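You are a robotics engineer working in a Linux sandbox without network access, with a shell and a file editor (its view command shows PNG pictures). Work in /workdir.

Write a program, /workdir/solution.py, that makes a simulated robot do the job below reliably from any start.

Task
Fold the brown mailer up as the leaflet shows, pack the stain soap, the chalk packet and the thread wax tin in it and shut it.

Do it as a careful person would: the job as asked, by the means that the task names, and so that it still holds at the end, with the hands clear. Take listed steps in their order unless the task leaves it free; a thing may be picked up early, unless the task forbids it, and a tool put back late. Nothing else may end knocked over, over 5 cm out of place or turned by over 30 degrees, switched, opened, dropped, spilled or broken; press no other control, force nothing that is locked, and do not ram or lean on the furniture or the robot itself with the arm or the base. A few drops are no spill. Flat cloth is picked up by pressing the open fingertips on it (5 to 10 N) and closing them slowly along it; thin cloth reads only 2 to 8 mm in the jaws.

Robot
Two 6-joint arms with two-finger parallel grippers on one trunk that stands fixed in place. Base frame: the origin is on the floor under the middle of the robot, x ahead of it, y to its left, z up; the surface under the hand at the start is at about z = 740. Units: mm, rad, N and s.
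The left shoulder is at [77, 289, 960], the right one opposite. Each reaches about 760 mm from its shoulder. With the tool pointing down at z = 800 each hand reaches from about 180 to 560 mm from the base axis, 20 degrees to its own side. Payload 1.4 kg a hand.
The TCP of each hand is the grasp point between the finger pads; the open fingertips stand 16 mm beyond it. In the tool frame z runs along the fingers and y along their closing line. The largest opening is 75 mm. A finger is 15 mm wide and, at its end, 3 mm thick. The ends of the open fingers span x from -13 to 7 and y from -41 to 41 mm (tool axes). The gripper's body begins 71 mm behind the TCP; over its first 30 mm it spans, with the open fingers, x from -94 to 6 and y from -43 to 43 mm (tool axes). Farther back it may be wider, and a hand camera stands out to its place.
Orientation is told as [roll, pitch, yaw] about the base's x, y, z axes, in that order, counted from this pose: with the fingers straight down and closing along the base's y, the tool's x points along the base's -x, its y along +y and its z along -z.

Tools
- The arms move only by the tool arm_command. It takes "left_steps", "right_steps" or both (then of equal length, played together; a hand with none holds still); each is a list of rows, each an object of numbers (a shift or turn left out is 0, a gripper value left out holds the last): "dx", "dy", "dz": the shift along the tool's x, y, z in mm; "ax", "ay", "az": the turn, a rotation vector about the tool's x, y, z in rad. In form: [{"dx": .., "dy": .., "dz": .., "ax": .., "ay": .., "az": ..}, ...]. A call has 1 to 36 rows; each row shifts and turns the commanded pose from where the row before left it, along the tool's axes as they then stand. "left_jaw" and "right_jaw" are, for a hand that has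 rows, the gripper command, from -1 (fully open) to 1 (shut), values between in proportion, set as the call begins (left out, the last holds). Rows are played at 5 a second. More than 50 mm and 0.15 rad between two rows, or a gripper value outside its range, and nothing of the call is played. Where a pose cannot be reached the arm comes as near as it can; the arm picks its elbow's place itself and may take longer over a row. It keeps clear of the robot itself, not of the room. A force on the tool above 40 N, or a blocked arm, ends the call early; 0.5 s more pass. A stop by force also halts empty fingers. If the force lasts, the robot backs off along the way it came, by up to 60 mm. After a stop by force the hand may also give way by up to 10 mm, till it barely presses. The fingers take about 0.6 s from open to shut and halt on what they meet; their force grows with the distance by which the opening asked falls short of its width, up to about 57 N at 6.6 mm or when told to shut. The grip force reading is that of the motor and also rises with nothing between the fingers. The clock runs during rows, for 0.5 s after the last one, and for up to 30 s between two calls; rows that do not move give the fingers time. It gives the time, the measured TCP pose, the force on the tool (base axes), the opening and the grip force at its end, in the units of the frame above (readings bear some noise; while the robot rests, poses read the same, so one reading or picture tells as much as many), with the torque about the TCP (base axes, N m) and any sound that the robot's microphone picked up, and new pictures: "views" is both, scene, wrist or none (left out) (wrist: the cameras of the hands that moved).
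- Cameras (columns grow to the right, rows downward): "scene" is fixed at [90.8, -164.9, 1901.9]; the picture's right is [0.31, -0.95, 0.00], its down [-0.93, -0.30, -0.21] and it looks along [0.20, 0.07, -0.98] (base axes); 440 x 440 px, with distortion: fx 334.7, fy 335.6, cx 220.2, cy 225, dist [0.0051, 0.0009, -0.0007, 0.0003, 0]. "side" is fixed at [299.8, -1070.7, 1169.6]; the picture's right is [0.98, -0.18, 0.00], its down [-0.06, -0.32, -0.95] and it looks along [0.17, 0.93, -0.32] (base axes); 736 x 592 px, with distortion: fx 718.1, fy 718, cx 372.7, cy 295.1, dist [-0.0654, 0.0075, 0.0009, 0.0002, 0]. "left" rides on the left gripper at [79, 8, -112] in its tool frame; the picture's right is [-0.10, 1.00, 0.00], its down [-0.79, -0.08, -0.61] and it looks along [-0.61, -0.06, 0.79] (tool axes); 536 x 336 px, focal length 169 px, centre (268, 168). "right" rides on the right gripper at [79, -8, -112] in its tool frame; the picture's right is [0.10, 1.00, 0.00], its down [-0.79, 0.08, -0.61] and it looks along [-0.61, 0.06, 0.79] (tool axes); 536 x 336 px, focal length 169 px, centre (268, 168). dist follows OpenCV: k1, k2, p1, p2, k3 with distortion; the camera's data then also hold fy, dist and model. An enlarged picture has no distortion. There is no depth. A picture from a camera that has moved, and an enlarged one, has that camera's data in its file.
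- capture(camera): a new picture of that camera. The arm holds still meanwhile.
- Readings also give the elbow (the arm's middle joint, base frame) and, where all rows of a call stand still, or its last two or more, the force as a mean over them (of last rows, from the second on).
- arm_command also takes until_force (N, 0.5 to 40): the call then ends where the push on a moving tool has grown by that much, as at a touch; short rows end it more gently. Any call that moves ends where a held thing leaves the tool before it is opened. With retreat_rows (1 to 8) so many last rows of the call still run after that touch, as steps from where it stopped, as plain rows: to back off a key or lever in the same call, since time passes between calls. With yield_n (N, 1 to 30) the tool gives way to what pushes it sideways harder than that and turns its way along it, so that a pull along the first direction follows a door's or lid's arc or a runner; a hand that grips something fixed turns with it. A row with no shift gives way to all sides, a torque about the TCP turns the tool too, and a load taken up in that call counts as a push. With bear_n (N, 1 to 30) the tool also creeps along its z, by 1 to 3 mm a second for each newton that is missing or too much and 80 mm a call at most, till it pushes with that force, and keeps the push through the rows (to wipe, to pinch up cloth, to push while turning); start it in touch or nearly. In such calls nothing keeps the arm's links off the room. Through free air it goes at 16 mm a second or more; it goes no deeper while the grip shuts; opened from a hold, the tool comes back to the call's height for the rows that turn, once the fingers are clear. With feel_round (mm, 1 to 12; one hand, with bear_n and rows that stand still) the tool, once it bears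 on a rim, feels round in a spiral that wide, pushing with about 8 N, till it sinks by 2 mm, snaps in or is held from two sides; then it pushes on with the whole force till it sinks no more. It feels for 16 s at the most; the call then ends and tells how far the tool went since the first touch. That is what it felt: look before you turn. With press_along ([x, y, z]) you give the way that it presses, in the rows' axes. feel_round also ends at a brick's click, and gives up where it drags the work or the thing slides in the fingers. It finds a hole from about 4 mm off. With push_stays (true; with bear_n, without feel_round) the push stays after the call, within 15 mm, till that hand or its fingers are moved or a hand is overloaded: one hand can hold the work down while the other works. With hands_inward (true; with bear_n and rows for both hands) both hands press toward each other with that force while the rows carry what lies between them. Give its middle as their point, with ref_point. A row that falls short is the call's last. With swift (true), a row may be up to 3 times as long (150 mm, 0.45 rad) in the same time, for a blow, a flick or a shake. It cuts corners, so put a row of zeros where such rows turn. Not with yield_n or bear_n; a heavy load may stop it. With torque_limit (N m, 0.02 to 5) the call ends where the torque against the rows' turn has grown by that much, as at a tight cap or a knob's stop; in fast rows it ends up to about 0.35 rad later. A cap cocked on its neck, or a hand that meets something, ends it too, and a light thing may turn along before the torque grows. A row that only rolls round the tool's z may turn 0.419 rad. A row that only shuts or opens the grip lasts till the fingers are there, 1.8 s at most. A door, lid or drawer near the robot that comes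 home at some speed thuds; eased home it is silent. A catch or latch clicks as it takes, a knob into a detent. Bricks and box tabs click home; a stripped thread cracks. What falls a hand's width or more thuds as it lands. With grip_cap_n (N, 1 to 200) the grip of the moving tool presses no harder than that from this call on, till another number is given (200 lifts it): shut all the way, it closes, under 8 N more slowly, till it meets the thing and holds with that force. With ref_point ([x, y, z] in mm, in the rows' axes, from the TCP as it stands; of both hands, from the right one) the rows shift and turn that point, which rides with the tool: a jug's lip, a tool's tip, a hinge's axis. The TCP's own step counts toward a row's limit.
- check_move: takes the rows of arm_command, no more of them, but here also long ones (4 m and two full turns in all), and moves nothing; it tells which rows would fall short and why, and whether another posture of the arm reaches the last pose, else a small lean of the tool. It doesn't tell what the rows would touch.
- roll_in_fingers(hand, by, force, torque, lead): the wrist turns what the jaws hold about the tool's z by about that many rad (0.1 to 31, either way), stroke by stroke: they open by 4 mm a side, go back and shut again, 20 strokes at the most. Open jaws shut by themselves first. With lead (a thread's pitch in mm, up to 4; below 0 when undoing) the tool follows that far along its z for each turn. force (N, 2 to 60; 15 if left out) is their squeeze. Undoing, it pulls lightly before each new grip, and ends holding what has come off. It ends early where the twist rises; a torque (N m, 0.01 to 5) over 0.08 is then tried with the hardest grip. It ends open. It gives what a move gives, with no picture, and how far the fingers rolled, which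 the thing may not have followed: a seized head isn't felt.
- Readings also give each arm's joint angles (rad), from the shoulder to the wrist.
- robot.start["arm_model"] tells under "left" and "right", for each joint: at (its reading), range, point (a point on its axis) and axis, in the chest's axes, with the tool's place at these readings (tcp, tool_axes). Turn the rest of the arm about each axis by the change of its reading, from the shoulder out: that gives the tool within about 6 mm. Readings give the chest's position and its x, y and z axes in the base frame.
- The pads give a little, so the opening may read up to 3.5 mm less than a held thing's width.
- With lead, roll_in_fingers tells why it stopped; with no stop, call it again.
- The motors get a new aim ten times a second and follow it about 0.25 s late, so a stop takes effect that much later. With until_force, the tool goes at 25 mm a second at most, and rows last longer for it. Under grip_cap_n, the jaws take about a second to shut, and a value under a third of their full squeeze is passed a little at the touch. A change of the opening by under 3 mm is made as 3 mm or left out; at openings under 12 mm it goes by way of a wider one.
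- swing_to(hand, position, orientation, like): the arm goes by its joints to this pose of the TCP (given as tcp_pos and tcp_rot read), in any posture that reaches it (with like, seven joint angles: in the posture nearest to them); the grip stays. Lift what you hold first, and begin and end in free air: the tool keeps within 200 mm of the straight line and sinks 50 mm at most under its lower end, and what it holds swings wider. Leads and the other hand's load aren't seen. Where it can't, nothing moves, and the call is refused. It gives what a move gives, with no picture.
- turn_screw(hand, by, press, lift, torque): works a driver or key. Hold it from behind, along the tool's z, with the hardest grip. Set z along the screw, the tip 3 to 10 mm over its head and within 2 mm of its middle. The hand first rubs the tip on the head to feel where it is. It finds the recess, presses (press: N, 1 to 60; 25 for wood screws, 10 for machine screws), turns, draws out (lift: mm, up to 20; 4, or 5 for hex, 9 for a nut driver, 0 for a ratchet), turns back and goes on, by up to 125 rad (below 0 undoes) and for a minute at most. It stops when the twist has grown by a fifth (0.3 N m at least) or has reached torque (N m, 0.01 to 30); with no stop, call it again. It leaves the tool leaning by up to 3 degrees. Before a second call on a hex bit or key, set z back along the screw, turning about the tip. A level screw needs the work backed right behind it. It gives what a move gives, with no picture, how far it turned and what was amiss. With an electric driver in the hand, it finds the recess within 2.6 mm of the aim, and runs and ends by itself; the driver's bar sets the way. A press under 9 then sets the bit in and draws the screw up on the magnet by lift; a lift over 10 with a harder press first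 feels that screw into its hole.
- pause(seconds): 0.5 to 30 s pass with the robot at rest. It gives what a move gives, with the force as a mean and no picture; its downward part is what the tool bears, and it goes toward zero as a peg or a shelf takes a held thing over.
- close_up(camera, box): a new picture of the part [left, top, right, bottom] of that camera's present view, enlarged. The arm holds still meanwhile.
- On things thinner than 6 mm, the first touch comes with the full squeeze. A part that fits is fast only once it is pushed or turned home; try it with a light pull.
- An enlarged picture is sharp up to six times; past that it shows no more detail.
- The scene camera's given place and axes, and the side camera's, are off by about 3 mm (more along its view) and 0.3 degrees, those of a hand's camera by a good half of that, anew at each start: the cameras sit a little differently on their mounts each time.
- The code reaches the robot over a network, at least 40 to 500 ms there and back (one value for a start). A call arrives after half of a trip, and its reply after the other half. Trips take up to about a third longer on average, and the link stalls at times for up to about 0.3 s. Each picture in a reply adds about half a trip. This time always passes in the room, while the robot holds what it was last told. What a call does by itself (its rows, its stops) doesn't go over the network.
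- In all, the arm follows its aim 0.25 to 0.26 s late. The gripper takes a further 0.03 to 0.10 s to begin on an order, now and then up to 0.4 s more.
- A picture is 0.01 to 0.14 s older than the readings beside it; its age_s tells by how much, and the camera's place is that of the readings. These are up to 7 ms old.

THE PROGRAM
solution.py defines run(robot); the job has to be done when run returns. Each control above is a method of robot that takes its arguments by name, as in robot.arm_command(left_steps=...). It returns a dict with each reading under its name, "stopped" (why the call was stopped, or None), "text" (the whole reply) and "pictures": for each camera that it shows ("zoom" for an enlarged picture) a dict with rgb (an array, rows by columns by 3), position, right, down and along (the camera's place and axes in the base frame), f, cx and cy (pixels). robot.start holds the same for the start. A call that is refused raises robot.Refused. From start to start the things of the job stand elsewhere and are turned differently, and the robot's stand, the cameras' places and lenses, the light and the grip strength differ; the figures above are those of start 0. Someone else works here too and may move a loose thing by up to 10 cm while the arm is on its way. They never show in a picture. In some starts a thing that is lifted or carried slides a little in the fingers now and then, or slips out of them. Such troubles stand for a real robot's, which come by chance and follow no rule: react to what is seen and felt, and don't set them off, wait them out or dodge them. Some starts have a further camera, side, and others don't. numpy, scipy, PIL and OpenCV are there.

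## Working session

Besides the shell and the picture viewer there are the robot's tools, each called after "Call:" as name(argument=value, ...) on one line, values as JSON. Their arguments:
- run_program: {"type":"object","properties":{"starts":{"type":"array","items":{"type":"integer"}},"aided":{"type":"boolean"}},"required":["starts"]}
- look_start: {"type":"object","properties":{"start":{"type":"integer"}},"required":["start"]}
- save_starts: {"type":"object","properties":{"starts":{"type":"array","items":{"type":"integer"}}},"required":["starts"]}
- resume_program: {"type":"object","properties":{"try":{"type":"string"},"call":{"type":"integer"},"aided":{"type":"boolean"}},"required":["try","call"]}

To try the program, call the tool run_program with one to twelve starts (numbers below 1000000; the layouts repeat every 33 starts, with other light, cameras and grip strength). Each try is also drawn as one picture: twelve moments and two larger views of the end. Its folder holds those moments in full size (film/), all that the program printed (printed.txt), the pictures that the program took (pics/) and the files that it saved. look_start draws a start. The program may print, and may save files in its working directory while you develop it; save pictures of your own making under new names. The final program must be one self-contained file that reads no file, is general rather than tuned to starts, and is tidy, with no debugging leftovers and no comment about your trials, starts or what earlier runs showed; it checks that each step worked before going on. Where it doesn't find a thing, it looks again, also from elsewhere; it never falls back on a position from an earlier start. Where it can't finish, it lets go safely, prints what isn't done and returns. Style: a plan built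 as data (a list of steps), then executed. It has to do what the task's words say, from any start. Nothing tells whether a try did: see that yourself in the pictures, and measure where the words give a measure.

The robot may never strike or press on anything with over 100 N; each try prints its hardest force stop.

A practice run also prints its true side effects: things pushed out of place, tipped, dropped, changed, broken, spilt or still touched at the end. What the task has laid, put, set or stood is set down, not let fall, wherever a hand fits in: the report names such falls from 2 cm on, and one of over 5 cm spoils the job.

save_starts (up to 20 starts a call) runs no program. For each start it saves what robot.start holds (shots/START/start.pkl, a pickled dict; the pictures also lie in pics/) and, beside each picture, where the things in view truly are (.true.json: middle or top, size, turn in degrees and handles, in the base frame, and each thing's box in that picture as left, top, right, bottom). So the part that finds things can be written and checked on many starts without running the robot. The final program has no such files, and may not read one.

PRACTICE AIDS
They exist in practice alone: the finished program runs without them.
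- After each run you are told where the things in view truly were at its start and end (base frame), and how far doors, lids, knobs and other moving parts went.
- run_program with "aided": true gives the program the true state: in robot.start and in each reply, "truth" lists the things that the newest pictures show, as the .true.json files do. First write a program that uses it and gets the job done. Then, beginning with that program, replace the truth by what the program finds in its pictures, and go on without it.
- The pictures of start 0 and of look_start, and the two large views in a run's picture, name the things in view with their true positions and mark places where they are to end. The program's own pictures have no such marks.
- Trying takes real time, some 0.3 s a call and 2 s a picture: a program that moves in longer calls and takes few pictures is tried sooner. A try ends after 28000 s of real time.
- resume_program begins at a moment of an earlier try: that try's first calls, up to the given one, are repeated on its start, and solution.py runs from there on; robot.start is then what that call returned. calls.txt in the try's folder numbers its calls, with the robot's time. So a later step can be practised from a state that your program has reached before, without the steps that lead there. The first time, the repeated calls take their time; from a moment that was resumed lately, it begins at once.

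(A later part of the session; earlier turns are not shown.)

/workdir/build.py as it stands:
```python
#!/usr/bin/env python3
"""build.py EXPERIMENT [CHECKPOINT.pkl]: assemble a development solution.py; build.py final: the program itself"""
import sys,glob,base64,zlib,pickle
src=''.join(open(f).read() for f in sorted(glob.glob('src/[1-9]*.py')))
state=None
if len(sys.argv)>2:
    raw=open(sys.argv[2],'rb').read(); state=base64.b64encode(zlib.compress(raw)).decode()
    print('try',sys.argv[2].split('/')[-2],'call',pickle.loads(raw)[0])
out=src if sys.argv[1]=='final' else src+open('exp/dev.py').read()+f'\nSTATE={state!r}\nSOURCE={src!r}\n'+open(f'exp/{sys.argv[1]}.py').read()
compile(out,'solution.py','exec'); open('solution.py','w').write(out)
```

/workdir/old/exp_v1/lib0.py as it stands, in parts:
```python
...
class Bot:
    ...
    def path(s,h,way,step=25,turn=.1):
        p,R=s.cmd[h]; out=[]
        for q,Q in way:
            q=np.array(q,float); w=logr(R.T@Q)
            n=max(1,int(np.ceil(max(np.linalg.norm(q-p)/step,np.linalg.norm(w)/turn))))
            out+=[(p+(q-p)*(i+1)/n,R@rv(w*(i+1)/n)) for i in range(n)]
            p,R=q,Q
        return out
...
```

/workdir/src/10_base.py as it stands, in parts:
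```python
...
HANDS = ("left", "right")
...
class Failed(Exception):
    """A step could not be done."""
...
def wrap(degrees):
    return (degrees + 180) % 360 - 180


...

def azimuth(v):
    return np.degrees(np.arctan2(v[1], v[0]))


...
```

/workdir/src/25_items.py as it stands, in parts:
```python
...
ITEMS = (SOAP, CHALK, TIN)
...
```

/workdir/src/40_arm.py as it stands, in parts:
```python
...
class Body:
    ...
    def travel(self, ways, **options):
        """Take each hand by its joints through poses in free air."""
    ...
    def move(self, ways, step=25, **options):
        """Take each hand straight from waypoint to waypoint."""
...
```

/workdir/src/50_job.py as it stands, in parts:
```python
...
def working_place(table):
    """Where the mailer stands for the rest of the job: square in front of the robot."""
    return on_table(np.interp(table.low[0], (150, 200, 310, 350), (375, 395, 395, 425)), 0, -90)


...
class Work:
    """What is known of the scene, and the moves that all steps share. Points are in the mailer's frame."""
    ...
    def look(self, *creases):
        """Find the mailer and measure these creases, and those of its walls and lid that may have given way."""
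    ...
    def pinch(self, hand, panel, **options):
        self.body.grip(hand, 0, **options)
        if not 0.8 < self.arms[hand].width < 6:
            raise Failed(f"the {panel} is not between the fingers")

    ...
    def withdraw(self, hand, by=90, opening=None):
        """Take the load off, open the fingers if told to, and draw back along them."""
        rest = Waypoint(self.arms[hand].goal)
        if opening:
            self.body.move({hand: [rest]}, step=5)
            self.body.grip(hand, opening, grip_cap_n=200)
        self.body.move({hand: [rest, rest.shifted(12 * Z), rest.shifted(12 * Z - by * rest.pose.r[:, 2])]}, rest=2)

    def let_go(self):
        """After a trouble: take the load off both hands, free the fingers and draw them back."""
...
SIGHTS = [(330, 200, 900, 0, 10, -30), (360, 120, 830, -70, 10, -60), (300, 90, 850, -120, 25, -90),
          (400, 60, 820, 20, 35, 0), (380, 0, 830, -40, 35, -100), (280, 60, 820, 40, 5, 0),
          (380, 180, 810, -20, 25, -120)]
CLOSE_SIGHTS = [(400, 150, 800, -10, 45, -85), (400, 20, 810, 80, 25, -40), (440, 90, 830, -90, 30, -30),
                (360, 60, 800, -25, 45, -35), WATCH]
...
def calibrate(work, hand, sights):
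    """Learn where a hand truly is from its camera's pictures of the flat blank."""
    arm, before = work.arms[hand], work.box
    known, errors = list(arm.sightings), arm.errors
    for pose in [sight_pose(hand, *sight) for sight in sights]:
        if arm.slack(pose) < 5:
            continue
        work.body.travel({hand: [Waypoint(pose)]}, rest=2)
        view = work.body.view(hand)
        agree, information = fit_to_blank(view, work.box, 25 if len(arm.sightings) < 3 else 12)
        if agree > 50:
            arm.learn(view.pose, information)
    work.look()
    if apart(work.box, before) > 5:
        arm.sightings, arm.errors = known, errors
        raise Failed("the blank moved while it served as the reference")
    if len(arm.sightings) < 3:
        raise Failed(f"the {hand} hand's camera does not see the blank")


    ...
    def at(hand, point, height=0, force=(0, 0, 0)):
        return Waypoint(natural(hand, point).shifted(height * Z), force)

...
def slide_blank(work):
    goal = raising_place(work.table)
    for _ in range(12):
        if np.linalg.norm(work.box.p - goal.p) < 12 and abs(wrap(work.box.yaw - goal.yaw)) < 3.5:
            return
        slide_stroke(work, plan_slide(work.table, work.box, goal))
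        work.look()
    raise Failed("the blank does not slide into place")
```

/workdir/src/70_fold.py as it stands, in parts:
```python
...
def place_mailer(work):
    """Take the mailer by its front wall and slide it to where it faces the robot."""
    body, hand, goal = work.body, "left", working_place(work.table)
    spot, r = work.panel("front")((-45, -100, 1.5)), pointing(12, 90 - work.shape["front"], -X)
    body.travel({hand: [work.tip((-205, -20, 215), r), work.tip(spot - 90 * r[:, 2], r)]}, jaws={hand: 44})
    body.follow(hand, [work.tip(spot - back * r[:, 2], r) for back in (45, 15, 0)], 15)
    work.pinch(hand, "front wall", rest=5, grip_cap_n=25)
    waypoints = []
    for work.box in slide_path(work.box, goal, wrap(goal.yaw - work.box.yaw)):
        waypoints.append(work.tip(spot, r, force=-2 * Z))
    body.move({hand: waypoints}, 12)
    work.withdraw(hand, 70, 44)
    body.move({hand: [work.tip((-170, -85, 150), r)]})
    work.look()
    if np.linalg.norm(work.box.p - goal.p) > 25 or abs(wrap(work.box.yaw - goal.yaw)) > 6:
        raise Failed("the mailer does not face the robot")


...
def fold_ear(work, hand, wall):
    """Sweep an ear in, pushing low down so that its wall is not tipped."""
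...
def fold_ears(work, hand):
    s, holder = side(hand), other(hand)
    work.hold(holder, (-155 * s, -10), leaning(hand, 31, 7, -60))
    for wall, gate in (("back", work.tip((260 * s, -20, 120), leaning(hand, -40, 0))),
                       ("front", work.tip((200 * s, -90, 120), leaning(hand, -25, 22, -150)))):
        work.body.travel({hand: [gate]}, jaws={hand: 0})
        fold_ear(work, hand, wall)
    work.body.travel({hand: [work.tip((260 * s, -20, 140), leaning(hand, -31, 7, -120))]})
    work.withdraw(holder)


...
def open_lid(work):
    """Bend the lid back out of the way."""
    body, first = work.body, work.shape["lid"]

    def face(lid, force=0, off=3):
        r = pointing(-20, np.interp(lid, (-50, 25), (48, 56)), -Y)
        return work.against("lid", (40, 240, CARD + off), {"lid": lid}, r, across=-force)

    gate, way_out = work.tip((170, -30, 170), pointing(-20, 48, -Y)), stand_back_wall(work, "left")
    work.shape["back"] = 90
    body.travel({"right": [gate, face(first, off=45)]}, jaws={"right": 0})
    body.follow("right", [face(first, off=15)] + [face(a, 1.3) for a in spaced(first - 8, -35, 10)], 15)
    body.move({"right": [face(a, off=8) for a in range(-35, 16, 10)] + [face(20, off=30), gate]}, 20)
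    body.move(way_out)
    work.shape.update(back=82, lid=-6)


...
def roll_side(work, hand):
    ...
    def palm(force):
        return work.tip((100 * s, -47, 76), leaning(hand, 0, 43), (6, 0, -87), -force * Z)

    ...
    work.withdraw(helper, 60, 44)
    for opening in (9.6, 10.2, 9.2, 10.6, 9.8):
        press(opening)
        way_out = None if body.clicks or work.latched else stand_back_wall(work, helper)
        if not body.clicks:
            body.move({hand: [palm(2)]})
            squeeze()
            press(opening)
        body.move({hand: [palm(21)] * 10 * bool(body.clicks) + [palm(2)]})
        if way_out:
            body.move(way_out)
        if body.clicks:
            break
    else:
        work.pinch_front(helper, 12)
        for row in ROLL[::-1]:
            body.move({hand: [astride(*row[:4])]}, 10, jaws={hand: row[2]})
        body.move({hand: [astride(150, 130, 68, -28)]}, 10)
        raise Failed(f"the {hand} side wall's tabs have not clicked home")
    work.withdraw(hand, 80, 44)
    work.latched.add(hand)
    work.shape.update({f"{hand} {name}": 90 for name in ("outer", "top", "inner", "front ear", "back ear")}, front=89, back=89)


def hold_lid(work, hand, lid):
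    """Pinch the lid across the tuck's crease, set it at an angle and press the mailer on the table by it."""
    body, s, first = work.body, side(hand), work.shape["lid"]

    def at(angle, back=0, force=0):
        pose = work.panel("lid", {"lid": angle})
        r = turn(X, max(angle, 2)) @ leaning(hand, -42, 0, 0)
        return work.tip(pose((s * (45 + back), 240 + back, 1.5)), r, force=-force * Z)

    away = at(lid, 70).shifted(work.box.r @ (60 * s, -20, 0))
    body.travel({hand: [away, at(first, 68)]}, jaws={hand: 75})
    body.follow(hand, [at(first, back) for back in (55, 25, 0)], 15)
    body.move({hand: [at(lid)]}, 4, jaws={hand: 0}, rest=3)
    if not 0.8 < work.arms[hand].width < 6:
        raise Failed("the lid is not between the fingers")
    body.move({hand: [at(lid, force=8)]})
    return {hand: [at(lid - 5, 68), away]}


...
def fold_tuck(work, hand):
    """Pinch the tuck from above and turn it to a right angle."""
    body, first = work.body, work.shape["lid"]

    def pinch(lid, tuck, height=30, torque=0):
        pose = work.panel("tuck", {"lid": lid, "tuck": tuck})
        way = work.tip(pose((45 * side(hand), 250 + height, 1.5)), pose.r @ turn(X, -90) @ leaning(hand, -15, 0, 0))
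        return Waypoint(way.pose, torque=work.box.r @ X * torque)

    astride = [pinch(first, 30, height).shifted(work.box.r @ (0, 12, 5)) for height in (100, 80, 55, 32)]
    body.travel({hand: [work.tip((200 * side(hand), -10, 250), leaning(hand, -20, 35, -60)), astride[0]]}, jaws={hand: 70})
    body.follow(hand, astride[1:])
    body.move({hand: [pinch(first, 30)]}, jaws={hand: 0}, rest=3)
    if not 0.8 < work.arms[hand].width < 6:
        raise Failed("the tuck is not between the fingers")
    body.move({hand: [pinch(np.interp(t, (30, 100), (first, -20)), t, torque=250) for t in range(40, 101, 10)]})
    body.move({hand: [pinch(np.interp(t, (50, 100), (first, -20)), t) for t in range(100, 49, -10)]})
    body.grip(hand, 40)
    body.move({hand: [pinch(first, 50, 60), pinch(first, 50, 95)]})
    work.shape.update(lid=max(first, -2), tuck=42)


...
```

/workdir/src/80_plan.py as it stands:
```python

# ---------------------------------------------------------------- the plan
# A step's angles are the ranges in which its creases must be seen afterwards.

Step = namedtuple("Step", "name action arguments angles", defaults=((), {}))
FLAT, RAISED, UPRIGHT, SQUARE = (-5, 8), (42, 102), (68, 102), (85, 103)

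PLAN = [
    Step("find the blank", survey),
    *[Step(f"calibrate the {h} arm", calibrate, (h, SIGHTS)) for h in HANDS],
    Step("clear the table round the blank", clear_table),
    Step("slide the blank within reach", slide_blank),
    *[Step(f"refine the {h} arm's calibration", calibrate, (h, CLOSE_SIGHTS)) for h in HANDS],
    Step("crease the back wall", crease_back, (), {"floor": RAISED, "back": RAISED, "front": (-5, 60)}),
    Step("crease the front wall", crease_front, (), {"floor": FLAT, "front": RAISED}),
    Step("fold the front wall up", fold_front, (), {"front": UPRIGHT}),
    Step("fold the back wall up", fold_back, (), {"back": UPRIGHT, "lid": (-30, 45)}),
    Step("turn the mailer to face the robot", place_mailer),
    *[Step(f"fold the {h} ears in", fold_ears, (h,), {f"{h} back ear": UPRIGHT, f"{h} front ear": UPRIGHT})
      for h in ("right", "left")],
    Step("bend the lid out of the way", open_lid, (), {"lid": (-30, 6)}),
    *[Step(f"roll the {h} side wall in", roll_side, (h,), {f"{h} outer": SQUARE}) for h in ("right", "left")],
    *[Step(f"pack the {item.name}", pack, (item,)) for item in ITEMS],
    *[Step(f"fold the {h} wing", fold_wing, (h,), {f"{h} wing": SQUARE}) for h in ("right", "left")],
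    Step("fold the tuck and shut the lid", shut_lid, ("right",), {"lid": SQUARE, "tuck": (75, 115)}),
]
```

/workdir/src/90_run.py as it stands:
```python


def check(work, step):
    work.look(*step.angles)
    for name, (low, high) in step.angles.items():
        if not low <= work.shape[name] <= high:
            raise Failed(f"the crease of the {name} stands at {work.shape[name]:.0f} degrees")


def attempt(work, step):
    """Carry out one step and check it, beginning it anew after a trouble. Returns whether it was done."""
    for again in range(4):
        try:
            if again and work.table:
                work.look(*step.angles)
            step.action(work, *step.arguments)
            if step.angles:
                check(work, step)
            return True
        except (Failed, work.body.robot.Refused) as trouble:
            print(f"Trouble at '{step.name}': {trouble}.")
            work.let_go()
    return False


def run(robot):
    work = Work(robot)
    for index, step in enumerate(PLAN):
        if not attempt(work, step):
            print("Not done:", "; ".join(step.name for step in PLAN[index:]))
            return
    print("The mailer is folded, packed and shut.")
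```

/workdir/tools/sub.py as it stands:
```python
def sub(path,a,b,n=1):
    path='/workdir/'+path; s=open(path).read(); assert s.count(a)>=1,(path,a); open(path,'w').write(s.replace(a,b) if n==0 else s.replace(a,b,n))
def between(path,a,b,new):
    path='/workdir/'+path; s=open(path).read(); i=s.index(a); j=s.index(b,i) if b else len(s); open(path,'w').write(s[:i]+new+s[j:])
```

```bash
cd /workdir; python3 - <<'E'
import sys; sys.path.insert(0,'tools')
from sub import *
F='src/70_fold.py'
sub(F,'''    work.look()
    if np.linalg.norm(work.box.p - goal.p) > 25 or abs(wrap(work.box.yaw - goal.yaw)) > 6:
        raise Failed("the mailer does not face the robot")
''','''    work.look()
    if not near(work.box, goal, 22, 6):
        raise Failed("the mailer does not face the robot")
''')
sub(F,'''    body, hand, goal = work.body, "left", working_place(work.table)
''','''    body, hand, goal = work.body, "left", working_place(work.table)
    if near(work.box, goal, 25, 8):
        return
''')
sub(F,'''        work.body.travel({hand: [gate]}, jaws={hand: 0})
        fold_ear(work, hand, wall)
''','''        if work.shape[f"{hand} {wall} ear"] < 70:
            work.body.travel({hand: [gate]}, jaws={hand: 0})
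            fold_ear(work, hand, wall)
''')
sub(F,'''    body, first = work.body, work.shape["lid"]

    def face(lid, force=0, off=3):''','''    body, first = work.body, work.shape["lid"]
    if first <= 6:
        return

    def face(lid, force=0, off=3):''')
sub(F,'''        body.move({hand: [palm(21)] * 10 * bool(body.clicks) + [palm(2)]})
        if way_out:''','''        if body.clicks:
            work.latched.add(hand)
            work.shape.update({f"{hand} {name}": 90 for name in ("outer", "top", "inner", "front ear", "back ear")}, front=89, back=89)
            body.move({hand: [palm(21)] * 10})
        body.move({hand: [palm(2)]})
        if way_out:''')
sub(F,'''    work.withdraw(hand, 80, 44)
    work.latched.add(hand)
    work.shape.update({f"{hand} {name}": 90 for name in ("outer", "top", "inner", "front ear", "back ear")}, front=89, back=89)
''','''    work.withdraw(hand, 80, 44)
''')
sub(F,'''    body.move({hand: [at(lid)]}, 4, jaws={hand: 0}, rest=3)
    if not 0.8 < work.arms[hand].width < 6:
        raise Failed("the lid is not between the fingers")
''','''    body.move({hand: [at(lid)]}, 4, jaws={hand: 0})
    work.pinch(hand, "lid")
''')
sub(F,'''    body.move({hand: [pinch(first, 30)]}, jaws={hand: 0}, rest=3)
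    if not 0.8 < work.arms[hand].width < 6:
        raise Failed("the tuck is not between the fingers")
''','''    body.move({hand: [pinch(first, 30)]}, jaws={hand: 0})
    work.pinch(hand, "tuck")
''')
sub('src/50_job.py','''        if np.linalg.norm(work.box.p - goal.p) < 12 and abs(wrap(work.box.yaw - goal.yaw)) < 3.5:
''','''        if near(work.box, goal, 12, 3.5):
''')
sub('src/10_base.py','''def azimuth(v):''','''def near(a, b, distance, degrees):
    return np.linalg.norm(a.p - b.p) < distance and abs(wrap(a.yaw - b.yaw)) < degrees


def azimuth(v):''')
open('src/80_plan.py','w').write('''

# ---------------------------------------------------------------- the plan
# `angles` are the ranges in which creases must be seen after a step; `ready` sees to the mailer's place before it.

Step = namedtuple("Step", "name action arguments angles ready", defaults=((), {}, None))
FLAT, RAISED, UPRIGHT, SQUARE = (-5, 8), (42, 102), (68, 102), (85, 103)

PLAN = [
    Step("find the blank", survey),
    *[Step(f"calibrate the {h} arm", calibrate, (h, SIGHTS)) for h in HANDS],
    Step("clear the table round the blank", clear_table),
    Step("slide the blank within reach", slide_blank),
    *[Step(f"refine the {h} arm's calibration", calibrate, (h, CLOSE_SIGHTS)) for h in HANDS],
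    Step("crease the back wall", crease_back, (), {"floor": RAISED, "back": RAISED, "front": (-5, 70)}),
    Step("crease the front wall", crease_front, (), {"floor": FLAT, "front": RAISED}),
    Step("fold the front wall up", fold_front, (), {"front": UPRIGHT}),
    Step("fold the back wall up", fold_back, (), {"back": UPRIGHT, "lid": (-30, 45)}),
    *[Step(f"fold the {h} ears in", fold_ears, (h,), {f"{h} back ear": UPRIGHT, f"{h} front ear": UPRIGHT}, place_mailer)
      for h in ("right", "left")],
    Step("bend the lid out of the way", open_lid, (), {"lid": (-30, 8)}, place_mailer),
    *[Step(f"roll the {h} side wall in", roll_side, (h,), {f"{h} outer": SQUARE}, place_mailer) for h in ("right", "left")],
    *[Step(f"pack the {item.name}", pack, (item,), {}, place_mailer) for item in ITEMS],
    *[Step(f"fold the {h} wing", fold_wing, (h,), {f"{h} wing": SQUARE}, place_mailer) for h in ("right", "left")],
    Step("fold the tuck and shut the lid", shut_lid, ("right",), {"lid": SQUARE, "tuck": (75, 115)}, place_mailer),
]
''')
open('src/90_run.py','w').write('''

def amiss(work, step):
    """Look at the mailer; the creases that do not stand as the step asks."""
    work.look(*step.angles)
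    return [f"the {name} stands at {work.shape[name]:.0f} degrees" for name, (low, high) in step.angles.items()
            if not low <= work.shape[name] <= high]


def attempt(work, step):
    """Carry out one step and check it, beginning it anew after a trouble. Returns whether it was done."""
    for again in range(5):
        try:
            if again and work.table and not amiss(work, step) and step.angles:
                return True
            if step.ready:
                step.ready(work)
            step.action(work, *step.arguments)
            if step.angles and (faults := amiss(work, step)):
                raise Failed(" and ".join(faults))
            return True
        except (Failed, work.body.robot.Refused) as trouble:
            print(f"Trouble at '{step.name}': {trouble}.")
            work.let_go()
    return False


def run(robot):
    work = Work(robot)
    for index, step in enumerate(PLAN):
        if not attempt(work, step):
            print("Not done:", "; ".join(step.name for step in PLAN[index:]))
            return
    print("The mailer is folded, packed and shut.")
''')
E
grep -n "near" src/*.py | grep -v "near(" | cut -c1-150; python3 build.py all
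```

```text
src/30_vision.py:74:def search_mailer(view, near, angles, turning, reach):
src/30_vision.py:76:    plan, eye = TableMap(view, TABLE + CARD, 5.0, near.p[:2] - 375 - reach, near.p[:2] + 376 + reach), view.pose.p
src/30_vision.py:79:    for yaw in near.yaw + np.arange(-turning, turning + 1, 4):
src/30_vision.py:81:        for name, pose in panel_poses(on_table(*near.p[:2], yaw), angles).items():
src/30_vision.py:170:    """The pose near the given one at which the mailer's outline lies on the picture, its loose creases giving way."""
src/32_shape.py:49:    """How well a pose and a shape explain the pictures; of equally good shapes, the one nearest to the expected wins."""
src/40_arm.py:109:        """The readings near q that bring the tip nearest to a pose by the free joints, and the pose that they give."""
src/50_job.py:70:    """A cost that grows as the flat blank comes near other things."""
src/60_items.py:18:def glance(work, hand, item, near):
src/60_items.py:19:    """Look for a thing near a pose through a hand's camera."""
src/60_items.py:20:    work.places[item] = find_item(work.body.view(hand), item, near.p[:2] - 160, near.p[:2] + 160, tolerance=16)
```

```bash
cd /workdir; sed -i -E 's/\bnear\((work\.box|a, b)/close_to(\1/' src/*.py; grep -n "close_to" src/*.py | cut -c1-120; python3 build.py all
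```

```text
src/10_base.py:92:def close_to(a, b, distance, degrees):
src/50_job.py:317:        if close_to(work.box, goal, 12, 3.5):
src/70_fold.py:100:    if close_to(work.box, goal, 25, 8):
src/70_fold.py:113:    if not close_to(work.box, goal, 22, 6):
```

Call:
run_program(starts=[0,2,5,9,13,17], aided=true)

```text
start 0: the program ran to its end; ended at 1152 s after 620 calls; force stops 2, the hardest at 40 N; side effects: none; picture: runs/099_start0/film.png
truly, at the start (base frame, mm): brown mailer middle [279.0, -58.0, 741.0], turned -91.0 degrees; stain soap middle [239.0, 310.0, 749.0], turned 39.0 degrees; brown mailer inside top [283.0, -59.0, 743.0], turned -91.0 degrees; chalk packet middle [567.0, 89.0, 748.0], turned -180.0 degrees; thread wax tin middle [414.0, -346.0, 748.0], turned 39.0 degrees; brown mailer right back ear middle [371.0, -188.0, 741.0], turned to 0.0 degrees (shut 90.0, open 0.0); brown mailer left wall top middle [284.0, 117.0, 741.0], turned to 0.0 degrees (shut 90.0, open 0.0); brown mailer left inner wall middle [285.0, 155.0, 741.0], turned to 0.0 degrees (shut 90.0, open 0.0); brown mailer left outer wall middle [283.0, 80.0, 741.0], turned to 0.0 degrees (shut 90.0, open 0.0); brown mailer right outer wall middle [276.0, -196.0, 741.0], turned to 0.0 degrees (shut 90.0, open 0.0); brown mailer left back ear middle [377.0, 67.0, 741.0], turned to 0.0 degrees (shut 90.0, open 0.0); brown mailer right wall top middle [275.0, -234.0, 741.0], turned to 0.0 degrees (shut 90.0, open 0.0); brown mailer right inner wall middle [274.0, -271.0, 741.0], turned to 0.0 degrees (shut 90.0, open 0.0); brown mailer right lid wing middle [467.0, -181.0, 741.0], turned to 0.0 degrees (shut 90.0, open 0.0); brown mailer back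 wall middle [375.0, -61.0, 741.0], turned to -0.0 degrees (shut 90.0, open 0.0); brown mailer left front ear middle [188.0, 71.0, 741.0], turned to -0.0 degrees (shut 90.0, open 0.0)
truly, at the end (base frame, mm): brown mailer middle [390.0, -12.0, 741.0], turned -89.0 degrees; stain soap middle [395.0, 407.0, 749.0], turned 18.0 degrees; brown mailer inside top [394.0, -12.0, 743.0], turned -89.0 degrees; chalk packet middle [289.0, 464.0, 748.0], turned -144.0 degrees; thread wax tin middle [395.0, -398.0, 748.0], turned 30.0 degrees; brown mailer right front ear middle [351.0, -123.0, 778.0], turned to 68.6 degrees (shut 90.0, open 0.0); brown mailer right inner wall middle [394.0, -177.0, 806.0], turned to 64.4 degrees (shut 90.0, open 0.0); brown mailer left front ear middle [349.0, 92.0, 779.0], turned to 80.3 degrees (shut 90.0, open 0.0); brown mailer right outer wall middle [393.0, -147.0, 755.0], turned to 23.4 degrees (shut 90.0, open 0.0); brown mailer right back ear middle [438.0, -118.0, 781.0], turned to 76.0 degrees (shut 90.0, open 0.0); brown mailer right wall top middle [394.0, -181.0, 771.0], turned to 13.7 degrees (shut 90.0, open 0.0); brown mailer front wall middle [324.0, -13.0, 775.0], turned to 80.8 degrees (shut 90.0, open 0.0); brown mailer right lid wing middle [484.0, -128.0, 867.0], turned to 0.2 degrees (shut 90.0, open 0.0); brown mailer left back ear middle [433.0, 94.0, 781.0], turned to 79.5 degrees (shut 90.0, open 0.0); brown mailer left outer wall middle [388.0, 126.0, 742.0], turned to 0.0 degrees (shut 90.0, open 0.0); brown mailer left lid wing middle [480.0, 108.0, 867.0], turned to 0.1 degrees (shut 90.0, open 0.0)
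truly, parts that move: brown mailer right back ear turns from 90 (shut) to 0 (open) degrees: 0 at the start, -26.4 to 149.1 on the way, 76 at the end; brown mailer left wall top turns from 90 (shut) to 0 (open) degrees: 0 at the start, -0.1 to 1 on the way, 0.6 at the end; brown mailer left inner wall turns from 90 (shut) to 0 (open) degrees: 0 at the start, -0.1 to 0.8 on the way, 0.6 at the end; brown mailer left outer wall turns from 90 (shut) to 0 (open) degrees: 0 at the start, -0.1 to 5.6 on the way, 0 at the end; brown mailer right outer wall turns from 90 (shut) to 0 (open) degrees: 0 at the start, -0.1 to 90.3 on the way, 23.4 at the end; brown mailer left back ear turns from 90 (shut) to 0 (open) degrees: 0 at the start, -11.9 to 154.9 on the way, 79.5 at the end; brown mailer right wall top turns from 90 (shut) to 0 (open) degrees: 0 at the start, -3 to 61.2 on the way, 13.7 at the end; brown mailer right inner wall turns from 90 (shut) to 0 (open) degrees: 0 at the start, -0.1 to 117.5 on the way, 64.4 at the end
Trouble at 'clear the table round the blank': the left hand has come to the end of its reach.
Trouble at 'slide the blank within reach': an arm was stopped in row 10 (right hand): the force on the tool passed its limit at 40 N (the readings are from after the stop).
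Trouble at 'slide the blank within reach': an arm was stopped in row 6 (right hand): the force on the tool passed its limit at 40 N (the readings are from after the stop).
Trouble at 'fold the left ears in': the left front ear stands at 60 degrees.
Trouble at 'roll the right side wall in': the right side wall does not fold shut.
Trouble at 'roll the right side wall in': the right side wall does not fold shut.
Trouble at 'roll the right side wall in': the right side wall does not fold shut.
Trouble at 'roll the right side wall in': the right side wall does not fold shut.
Trouble at 'roll the right side wall in': the right side wall does not fold shut.

start 2: the program ran to its end; ended at 1010 s after 544 calls; force stops 0; side effects: none; picture: runs/099_start2/film.png
truly, at the start (base frame, mm): brown mailer middle [409.0, -183.0, 741.0], turned 52.0 degrees; stain soap middle [437.0, 227.0, 749.0], turned 172.0 degrees; brown mailer inside top [406.0, -180.0, 743.0], turned 52.0 degrees; chalk packet middle [579.0, 302.0, 748.0], turned 102.0 degrees; thread wax tin middle [587.0, -401.0, 748.0], turned -72.0 degrees; brown mailer right lid wing middle [330.0, 27.0, 741.0], turned to 0.0 degrees (shut 90.0, open 0.0); brown mailer tuck flap middle [186.0, -11.0, 741.0], turned to -0.0 degrees (shut 90.0, open 0.0); brown mailer lid middle [258.0, -66.0, 741.0], turned to -0.0 degrees (shut 90.0, open 0.0); brown mailer right back ear middle [412.0, -24.0, 741.0], turned to 0.0 degrees (shut 90.0, open 0.0); brown mailer back wall middle [333.0, -124.0, 741.0], turned to -0.0 degrees (shut 90.0, open 0.0); brown mailer left back ear middle [256.0, -226.0, 741.0], turned to 0.0 degrees (shut 90.0, open 0.0); brown mailer left lid wing middle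 [186.0, -159.0, 741.0], turned to 0.0 degrees (shut 90.0, open 0.0); brown mailer left outer wall middle [324.0, -292.0, 741.0], turned to 0.0 degrees (shut 90.0, open 0.0); brown mailer left wall top middle [301.0, -322.0, 741.0], turned to 0.0 degrees (shut 90.0, open 0.0); brown mailer left inner wall middle [279.0, -352.0, 741.0], turned to 0.0 degrees (shut 90.0, open 0.0); brown mailer right outer wall middle [493.0, -74.0, 741.0], turned to 0.0 degrees (shut 90.0, open 0.0)
truly, at the end (base frame, mm): brown mailer middle [399.0, -6.0, 741.0], turned -89.0 degrees; stain soap middle [394.0, 389.0, 749.0], turned -165.0 degrees; brown mailer inside top [403.0, -6.0, 743.0], turned -89.0 degrees; chalk packet middle [526.0, 377.0, 748.0], turned 100.0 degrees; thread wax tin middle [587.0, -401.0, 748.0], turned -72.0 degrees; brown mailer right front ear middle [363.0, -117.0, 777.0], turned to 68.7 degrees (shut 90.0, open 0.0); brown mailer right inner wall middle [403.0, -171.0, 799.0], turned to 62.6 degrees (shut 90.0, open 0.0); brown mailer left front ear middle [358.0, 104.0, 777.0], turned to 67.7 degrees (shut 90.0, open 0.0); brown mailer right back ear middle [446.0, -113.0, 780.0], turned to 72.5 degrees (shut 90.0, open 0.0); brown mailer right outer wall middle [402.0, -142.0, 752.0], turned to 17.0 degrees (shut 90.0, open 0.0); brown mailer right wall top middle [403.0, -178.0, 764.0], turned to 25.8 degrees (shut 90.0, open 0.0); brown mailer front wall middle [335.0, -7.0, 776.0], turned to 84.6 degrees (shut 90.0, open 0.0); brown mailer right lid wing middle [492.0, -122.0, 868.0], turned to 0.2 degrees (shut 90.0, open 0.0); brown mailer left back ear middle [441.0, 101.0, 780.0], turned to 77.6 degrees (shut 90.0, open 0.0); brown mailer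 left outer wall middle [396.0, 132.0, 742.0], turned to 0.1 degrees (shut 90.0, open 0.0); brown mailer back wall middle [470.0, -4.0, 775.0], turned to 75.2 degrees (shut 90.0, open 0.0)
truly, parts that move: brown mailer right lid wing turns from 90 (shut) to 0 (open) degrees: 0 at the start, 0 to 0.4 on the way, 0.2 at the end; brown mailer tuck flap turns from 90 (shut) to 0 (open) degrees: -0 at the start, -0 to 0.4 on the way, 0.2 at the end; brown mailer lid turns from 90 (shut) to 0 (open) degrees: -0 at the start, -0 to 19.8 on the way, 4.5 at the end; brown mailer right back ear turns from 90 (shut) to 0 (open) degrees: 0 at the start, -22.6 to 154.9 on the way, 72.5 at the end; brown mailer back wall turns from 90 (shut) to 0 (open) degrees: -0 at the start, -0.1 to 145.8 on the way, 75.2 at the end; brown mailer left back ear turns from 90 (shut) to 0 (open) degrees: 0 at the start, -9.6 to 151.9 on the way, 77.6 at the end; brown mailer left lid wing turns from 90 (shut) to 0 (open) degrees: 0 at the start, 0 to 0.3 on the way, 0.2 at the end; brown mailer left outer wall turns from 90 (shut) to 0 (open) degrees: 0 at the start, -0.1 to 11.9 on the way, 0.1 at the end
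Trouble at 'roll the right side wall in': the right side wall does not fold shut.
Trouble at 'roll the right side wall in': the right side wall does not fold shut.
Trouble at 'roll the right side wall in': the right side wall does not fold shut.
Trouble at 'roll the right side wall in': the right side wall does not fold shut.
Trouble at 'roll the right side wall in': the right side wall does not fold shut.

start 5: the program ran to its end; ended at 1298 s after 670 calls; force stops 0; side effects: none; picture: runs/099_start5/film.png
truly, at the start (base frame, mm): brown mailer middle [363.0, 83.0, 741.0], turned -95.0 degrees; stain soap middle [247.0, 310.0, 749.0], turned 161.0 degrees; brown mailer inside top [367.0, 83.0, 743.0], turned -95.0 degrees; chalk packet middle [417.0, 389.0, 748.0], turned -141.0 degrees; thread wax tin middle [329.0, -319.0, 748.0], turned -90.0 degrees; brown mailer right front ear middle [257.0, -35.0, 741.0], turned to -0.0 degrees (shut 90.0, open 0.0); brown mailer right outer wall middle [350.0, -54.0, 741.0], turned to 0.0 degrees (shut 90.0, open 0.0); brown mailer right wall top middle [346.0, -92.0, 741.0], turned to 0.0 degrees (shut 90.0, open 0.0); brown mailer front wall middle [267.0, 92.0, 741.0], turned to 0.0 degrees (shut 90.0, open 0.0); brown mailer right inner wall middle [343.0, -129.0, 741.0], turned to 0.0 degrees (shut 90.0, open 0.0); brown mailer left front ear middle [280.0, 219.0, 741.0], turned to -0.0 degrees (shut 90.0, open 0.0); brown mailer left outer wall middle [375.0, 221.0, 741.0], turned to 0.0 degrees (shut 90.0, open 0.0); brown mailer right back ear middle [445.0, -53.0, 741.0], turned to 0.0 degrees (shut 90.0, open 0.0); brown mailer left wall top middle [379.0, 258.0, 741.0],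 turned to 0.0 degrees (shut 90.0, open 0.0); brown mailer left inner wall middle [382.0, 295.0, 741.0], turned to 0.0 degrees (shut 90.0, open 0.0); brown mailer back wall middle [458.0, 74.0, 741.0], turned to -0.0 degrees (shut 90.0, open 0.0)
truly, at the end (base frame, mm): brown mailer middle [386.0, 12.0, 741.0], turned -85.0 degrees; stain soap middle [386.0, 69.0, 752.0], turned -178.0 degrees; brown mailer inside top [390.0, 12.0, 743.0], turned -85.0 degrees; chalk packet middle [366.0, 10.0, 751.0], turned -175.0 degrees; thread wax tin middle [422.0, -41.0, 751.0], turned -80.0 degrees; brown mailer left wall top middle [378.0, 112.0, 811.0], turned to 89.3 degrees (shut 90.0, open 0.0); brown mailer right inner wall middle [402.0, -172.0, 784.0], turned to 53.8 degrees (shut 90.0, open 0.0); brown mailer left front ear middle [343.0, 109.0, 776.0], turned to 89.5 degrees (shut 90.0, open 0.0); brown mailer left outer wall middle [377.0, 115.0, 776.0], turned to 89.6 degrees (shut 90.0, open 0.0); brown mailer left lid wing middle [379.0, 103.0, 782.0], turned to 91.4 degrees (shut 90.0, open 0.0); brown mailer left inner wall middle [378.0, 108.0, 777.0], turned to 90.1 degrees (shut 90.0, open 0.0); brown mailer right front ear middle [358.0, -103.0, 776.0], turned to 64.5 degrees (shut 90.0, open 0.0); brown mailer left back ear middle [411.0, 114.0, 774.0], turned to 89.6 degrees (shut 90.0, open 0.0); brown mailer right wall top middle [401.0, -163.0, 750.0], turned to 20.4 degrees (shut 90.0, open 0.0); brown mailer right lid wing middle [395.0, -80.0, 782.0], turned to 90.5 degrees (shut 90.0, open 0.0); brown mailer lid middle [386.0, 12.0, 808.0], turned to 91.1 degrees (shut 90.0, open 0.0)
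truly, parts that move: brown mailer right front ear turns from 90 (shut) to 0 (open) degrees: -0 at the start, -10.9 to 158.1 on the way, 64.5 at the end; brown mailer right outer wall turns from 90 (shut) to 0 (open) degrees: 0 at the start, -1.2 to 90.3 on the way, 9.7 at the end; brown mailer right wall top turns from 90 (shut) to 0 (open) degrees: 0 at the start, -0.3 to 57.7 on the way, 20.4 at the end; brown mailer front wall turns from 90 (shut) to 0 (open) degrees: 0 at the start, -1.8 to 140.2 on the way, 88.1 at the end; brown mailer right inner wall turns from 90 (shut) to 0 (open) degrees: 0 at the start, -0.3 to 114.4 on the way, 53.8 at the end; brown mailer left front ear turns from 90 (shut) to 0 (open) degrees: -0 at the start, -10.9 to 150.5 on the way, 89.5 at the end; brown mailer left outer wall turns from 90 (shut) to 0 (open) degrees: 0 at the start, -0.1 to 90.5 on the way, 89.6 at the end; brown mailer right back ear turns from 90 (shut) to 0 (open) degrees: 0 at the start, -20.2 to 148.6 on the way, 76.3 at the end
Trouble at 'clear the table round the blank': the thread wax tin is not between the fingers.
Trouble at 'roll the right side wall in': the right side wall does not fold shut.
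The right hand does not draw back freely: the right hand has come to the end of its reach.
Trouble at 'roll the right side wall in': the right side wall does not fold shut.

start 9: the program ran to its end; ended at 1041 s after 547 calls; force stops 0; side effects: none; picture: runs/099_start9/film.png
truly, at the start (base frame, mm): brown mailer middle [463.0, -65.0, 741.0], turned 36.0 degrees; stain soap middle [492.0, 253.0, 749.0], turned 1.0 degrees; brown mailer inside top [460.0, -62.0, 743.0], turned 36.0 degrees; chalk packet middle [386.0, 314.0, 748.0], turned -15.0 degrees; thread wax tin middle [598.0, -419.0, 748.0], turned 142.0 degrees; brown mailer left wall top middle [321.0, -169.0, 741.0], turned to 0.0 degrees (shut 90.0, open 0.0); brown mailer left inner wall middle [290.0, -190.0, 741.0], turned to 0.0 degrees (shut 90.0, open 0.0); brown mailer left outer wall middle [351.0, -146.0, 741.0], turned to 0.0 degrees (shut 90.0, open 0.0); brown mailer left back ear middle [304.0, -64.0, 741.0], turned to 0.0 degrees (shut 90.0, open 0.0); brown mailer left front ear middle [415.0, -217.0, 741.0], turned to -0.0 degrees (shut 90.0, open 0.0); brown mailer left lid wing middle [255.0, 20.0, 741.0], turned to 0.0 degrees (shut 90.0, open 0.0); brown mailer back wall middle [406.0, 13.0, 741.0], turned to -0.0 degrees (shut 90.0, open 0.0); brown mailer front wall middle [519.0, -143.0, 741.0], turned to 0.0 degrees (shut 90.0, open 0.0); brown mailer lid middle [351.0, 89.0, 741.0], turned to -0.0 degrees (shut 90.0, open 0.0); brown mailer tuck flap middle [297.0, 162.0, 741.0], turned to -0.0 degrees (shut 90.0, open 0.0); brown mailer right back ear middle [510.0, 86.0, 741.0], turned to 0.0 degrees (shut 90.0, open 0.0)
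truly, at the end (base frame, mm): brown mailer middle [407.0, 5.0, 741.0], turned -83.0 degrees; stain soap middle [521.0, 381.0, 749.0], turned 10.0 degrees; brown mailer inside top [411.0, 5.0, 743.0], turned -83.0 degrees; chalk packet middle [397.0, 391.0, 748.0], turned 15.0 degrees; thread wax tin middle [598.0, -419.0, 748.0], turned 142.0 degrees; brown mailer right front ear middle [381.0, -104.0, 778.0], turned to 78.5 degrees (shut 90.0, open 0.0); brown mailer left front ear middle [357.0, 104.0, 778.0], turned to 80.7 degrees (shut 90.0, open 0.0); brown mailer right back ear middle [467.0, -97.0, 782.0], turned to 72.0 degrees (shut 90.0, open 0.0); brown mailer right outer wall middle [423.0, -132.0, 745.0], turned to 5.8 degrees (shut 90.0, open 0.0); brown mailer front wall middle [342.0, -3.0, 776.0], turned to 83.2 degrees (shut 90.0, open 0.0); brown mailer right wall top middle [428.0, -169.0, 750.0], turned to 26.5 degrees (shut 90.0, open 0.0); brown mailer right inner wall middle [432.0, -200.0, 771.0], turned to 0.4 degrees (shut 90.0, open 0.0); brown mailer right lid wing middle [520.0, -100.0, 865.0], turned to 0.3 degrees (shut 90.0, open 0.0); brown mailer left back ear middle [441.0, 113.0, 782.0], turned to 83.0 degrees (shut 90.0, open 0.0); brown mailer left outer wall middle [391.0, 142.0, 742.0], turned to 0.1 degrees (shut 90.0, open 0.0); brown mailer back wall middle [480.0, 13.0, 774.0], turned to 70.3 degrees (shut 90.0, open 0.0)
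truly, parts that move: brown mailer left wall top turns from 90 (shut) to 0 (open) degrees: 0 at the start, -0.1 to 1 on the way, 0.5 at the end; brown mailer left inner wall turns from 90 (shut) to 0 (open) degrees: 0 at the start, -0.1 to 0 on the way, -0.1 at the end; brown mailer left outer wall turns from 90 (shut) to 0 (open) degrees: 0 at the start, -0.1 to 2.5 on the way, 0.1 at the end; brown mailer left back ear turns from 90 (shut) to 0 (open) degrees: 0 at the start, -8.5 to 162.4 on the way, 83 at the end; brown mailer left front ear turns from 90 (shut) to 0 (open) degrees: -0 at the start, -8.7 to 151.1 on the way, 80.7 at the end; brown mailer left lid wing turns from 90 (shut) to 0 (open) degrees: 0 at the start, 0 to 0.6 on the way, 0.4 at the end; brown mailer back wall turns from 90 (shut) to 0 (open) degrees: -0 at the start, -0.1 to 145.2 on the way, 70.3 at the end; brown mailer front wall turns from 90 (shut) to 0 (open) degrees: 0 at the start, -2.4 to 139.2 on the way, 83.2 at the end
Trouble at 'fold the right ears in': the right front ear stands at 67 degrees.
Trouble at 'fold the left ears in': the left front ear stands at 62 degrees.
Trouble at 'roll the right side wall in': the right side wall does not fold shut.
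Trouble at 'roll the right side wall in': the right side wall does not fold shut.
Trouble at 'roll the right side wall in': the right side wall does not fold shut.
Trouble at 'roll the right side wall in': the right side wall does not fold shut.
Trouble at 'roll the right side wall in': the right side wall does not fold shut.

start 13: the program ran to its end; ended at 1182 s after 552 calls; force stops 0; side effects: none; picture: runs/099_start13/film.png
truly, at the start (base frame, mm): brown mailer middle [575.0, 57.0, 741.0], turned 74.0 degrees; stain soap middle [492.0, 430.0, 749.0], turned -114.0 degrees; brown mailer inside top [571.0, 59.0, 743.0], turned 74.0 degrees; chalk packet middle [411.0, 336.0, 748.0], turned 73.0 degrees; thread wax tin middle [502.0, -341.0, 748.0], turned -134.0 degrees; brown mailer left lid wing middle [359.0, -3.0, 741.0], turned to 0.0 degrees (shut 90.0, open 0.0); brown mailer left back ear middle [448.0, -39.0, 741.0], turned to 0.0 degrees (shut 90.0, open 0.0); brown mailer tuck flap middle [305.0, 136.0, 741.0], turned to -0.0 degrees (shut 90.0, open 0.0); brown mailer right lid wing middle [424.0, 224.0, 741.0], turned to 0.0 degrees (shut 90.0, open 0.0); brown mailer left inner wall middle [515.0, -147.0, 741.0], turned to 0.0 degrees (shut 90.0, open 0.0); brown mailer left wall top middle [526.0, -111.0, 741.0], turned to 0.0 degrees (shut 90.0, open 0.0); brown mailer lid middle [392.0, 110.0, 741.0], turned to -0.0 degrees (shut 90.0, open 0.0); brown mailer left outer wall middle [536.0, -75.0, 741.0], turned to 0.0 degrees (shut 90.0, open 0.0); brown mailer back wall middle [482.0, 84.0, 741.0], turned to -0.0 degrees (shut 90.0, open 0.0); brown mailer right back ear middle [519.0, 206.0, 741.0],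 turned to 0.0 degrees (shut 90.0, open 0.0); brown mailer left front ear middle [630.0, -91.0, 741.0], turned to -0.0 degrees (shut 90.0, open 0.0)
truly, at the end (base frame, mm): brown mailer middle [399.0, -2.0, 741.0], turned -89.0 degrees; stain soap middle [492.0, 430.0, 749.0], turned -114.0 degrees; brown mailer inside top [403.0, -2.0, 743.0], turned -89.0 degrees; chalk packet middle [417.0, 411.0, 748.0], turned 73.0 degrees; thread wax tin middle [502.0, -341.0, 748.0], turned -134.0 degrees; brown mailer right front ear middle [360.0, -113.0, 778.0], turned to 67.6 degrees (shut 90.0, open 0.0); brown mailer right inner wall middle [401.0, -163.0, 805.0], turned to 62.5 degrees (shut 90.0, open 0.0); brown mailer left front ear middle [357.0, 109.0, 778.0], turned to 65.0 degrees (shut 90.0, open 0.0); brown mailer right outer wall middle [401.0, -137.0, 755.0], turned to 22.4 degrees (shut 90.0, open 0.0); brown mailer right wall top middle [401.0, -172.0, 770.0], turned to 23.7 degrees (shut 90.0, open 0.0); brown mailer right back ear middle [446.0, -108.0, 781.0], turned to 75.2 degrees (shut 90.0, open 0.0); brown mailer front wall middle [333.0, -3.0, 775.0], turned to 82.7 degrees (shut 90.0, open 0.0); brown mailer right lid wing middle [492.0, -119.0, 867.0], turned to 0.3 degrees (shut 90.0, open 0.0); brown mailer left back ear middle [442.0, 102.0, 781.0], turned to 82.7 degrees (shut 90.0, open 0.0); brown mailer left outer wall middle [397.0, 136.0, 742.0], turned to 0.1 degrees (shut 90.0, open 0.0); brown mailer left lid wing middle [489.0, 117.0, 867.0], turned to 0.2 degrees (shut 90.0, open 0.0)
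truly, parts that move: brown mailer left lid wing turns from 90 (shut) to 0 (open) degrees: 0 at the start, 0 to 0.5 on the way, 0.2 at the end; brown mailer left back ear turns from 90 (shut) to 0 (open) degrees: 0 at the start, -8.7 to 160.7 on the way, 82.7 at the end; brown mailer tuck flap turns from 90 (shut) to 0 (open) degrees: -0 at the start, -0 to 0.3 on the way, 0 at the end; brown mailer right lid wing turns from 90 (shut) to 0 (open) degrees: 0 at the start, 0 to 0.6 on the way, 0.3 at the end; brown mailer left inner wall turns from 90 (shut) to 0 (open) degrees: 0 at the start, -0.1 to 0.6 on the way, 0.4 at the end; brown mailer left wall top turns from 90 (shut) to 0 (open) degrees: 0 at the start, -0.1 to 1.1 on the way, 0.6 at the end; brown mailer lid turns from 90 (shut) to 0 (open) degrees: -0 at the start, -0 to 21.2 on the way, 5.3 at the end; brown mailer left outer wall turns from 90 (shut) to 0 (open) degrees: 0 at the start, -0.1 to 10.8 on the way, 0.1 at the end
Trouble at 'clear the table round the blank': the chalk packet is not between the fingers.
Trouble at 'roll the right side wall in': the right side wall does not fold shut.
Trouble at 'roll the right side wall in': the right side wall does not fold shut.
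Trouble at 'roll the right side wall in': the right side wall does not fold shut.
Trouble at 'roll the right side wall in': the right side wall does not fold shut.
Trouble at 'roll the right side wall in': the right side wall does not fold shut.

start 17: the program ran to its end; ended at 1057 s after 544 calls; force stops 0; side effects: none; picture: runs/099_start17/film.png
truly, at the start (base frame, mm): brown mailer middle [551.0, 210.0, 741.0], turned 65.0 degrees; stain soap middle [641.0, 537.0, 749.0], turned -88.0 degrees; brown mailer inside top [547.0, 211.0, 743.0], turned 65.0 degrees; chalk packet middle [556.0, 517.0, 748.0], turned 42.0 degrees; thread wax tin middle [687.0, -256.0, 748.0], turned 53.0 degrees; brown mailer left lid wing middle [328.0, 182.0, 741.0], turned to 0.0 degrees (shut 90.0, open 0.0); brown mailer left back ear middle [412.0, 133.0, 741.0], turned to 0.0 degrees (shut 90.0, open 0.0); brown mailer left inner wall middle [462.0, 16.0, 741.0], turned to 0.0 degrees (shut 90.0, open 0.0); brown mailer left wall top middle [478.0, 50.0, 741.0], turned to 0.0 degrees (shut 90.0, open 0.0); brown mailer left outer wall middle [493.0, 84.0, 741.0], turned to 0.0 degrees (shut 90.0, open 0.0); brown mailer tuck flap middle [295.0, 327.0, 741.0], turned to -0.0 degrees (shut 90.0, open 0.0); brown mailer lid middle [378.0, 289.0, 741.0], turned to -0.0 degrees (shut 90.0, open 0.0); brown mailer back wall middle [464.0, 250.0, 741.0], turned to -0.0 degrees (shut 90.0, open 0.0); brown mailer left front ear middle [584.0, 54.0, 741.0], turned to -0.0 degrees (shut 90.0, open 0.0); brown mailer right lid wing middle [427.0, 397.0, 741.0], turned to 0.0 degrees (shut 90.0, open 0.0)
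truly, at the end (base frame, mm): brown mailer middle [423.0, -2.0, 741.0], turned -85.0 degrees; stain soap middle [532.0, 486.0, 749.0], turned -88.0 degrees; brown mailer inside top [427.0, -1.0, 743.0], turned -85.0 degrees; chalk packet middle [425.0, 524.0, 748.0], turned 32.0 degrees; thread wax tin middle [687.0, -256.0, 748.0], turned 53.0 degrees; brown mailer right front ear middle [395.0, -114.0, 777.0], turned to 70.5 degrees (shut 90.0, open 0.0); brown mailer right inner wall middle [438.0, -158.0, 802.0], turned to 66.6 degrees (shut 90.0, open 0.0); brown mailer left front ear middle [375.0, 100.0, 777.0], turned to 77.3 degrees (shut 90.0, open 0.0); brown mailer right outer wall middle [436.0, -137.0, 754.0], turned to 20.8 degrees (shut 90.0, open 0.0); brown mailer right back ear middle [476.0, -104.0, 780.0], turned to 75.0 degrees (shut 90.0, open 0.0); brown mailer right wall top middle [439.0, -171.0, 769.0], turned to 28.5 degrees (shut 90.0, open 0.0); brown mailer front wall middle [359.0, -8.0, 776.0], turned to 84.1 degrees (shut 90.0, open 0.0); brown mailer right lid wing middle [523.0, -110.0, 868.0], turned to 0.2 degrees (shut 90.0, open 0.0); brown mailer left back ear middle [456.0, 107.0, 780.0], turned to 79.9 degrees (shut 90.0, open 0.0); brown mailer left outer wall middle [410.0, 136.0, 742.0], turned to 0.4 degrees (shut 90.0, open 0.0); brown mailer left lid wing middle [501.0, 124.0, 868.0], turned to 0.4 degrees (shut 90.0, open 0.0)
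truly, parts that move: brown mailer left lid wing turns from 90 (shut) to 0 (open) degrees: 0 at the start, 0 to 0.7 on the way, 0.4 at the end; brown mailer left back ear turns from 90 (shut) to 0 (open) degrees: 0 at the start, -10 to 156.3 on the way, 79.9 at the end; brown mailer left inner wall turns from 90 (shut) to 0 (open) degrees: 0 at the start, -0.1 to 0 on the way, -0.1 at the end; brown mailer left wall top turns from 90 (shut) to 0 (open) degrees: 0 at the start, 0 to 1 on the way, 0.5 at the end; brown mailer left outer wall turns from 90 (shut) to 0 (open) degrees: 0 at the start, -0.1 to 2.1 on the way, 0.4 at the end; brown mailer tuck flap turns from 90 (shut) to 0 (open) degrees: -0 at the start, -0 to 0.3 on the way, 0.1 at the end; brown mailer lid turns from 90 (shut) to 0 (open) degrees: -0 at the start, -0.1 to 15.3 on the way, 1.6 at the end; brown mailer back wall turns from 90 (shut) to 0 (open) degrees: -0 at the start, -0.1 to 146.1 on the way, 76.9 at the end
Trouble at 'clear the table round the blank': the chalk packet is not between the fingers.
Trouble at 'roll the right side wall in': the right side wall does not fold shut.
Trouble at 'roll the right side wall in': the right side wall does not fold shut.
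Trouble at 'roll the right side wall in': the right side wall does not fold shut.
Trouble at 'roll the right side wall in': the right side wall does not fold shut.
Trouble at 'roll the right side wall in': the right side wall does not fold shut.
```

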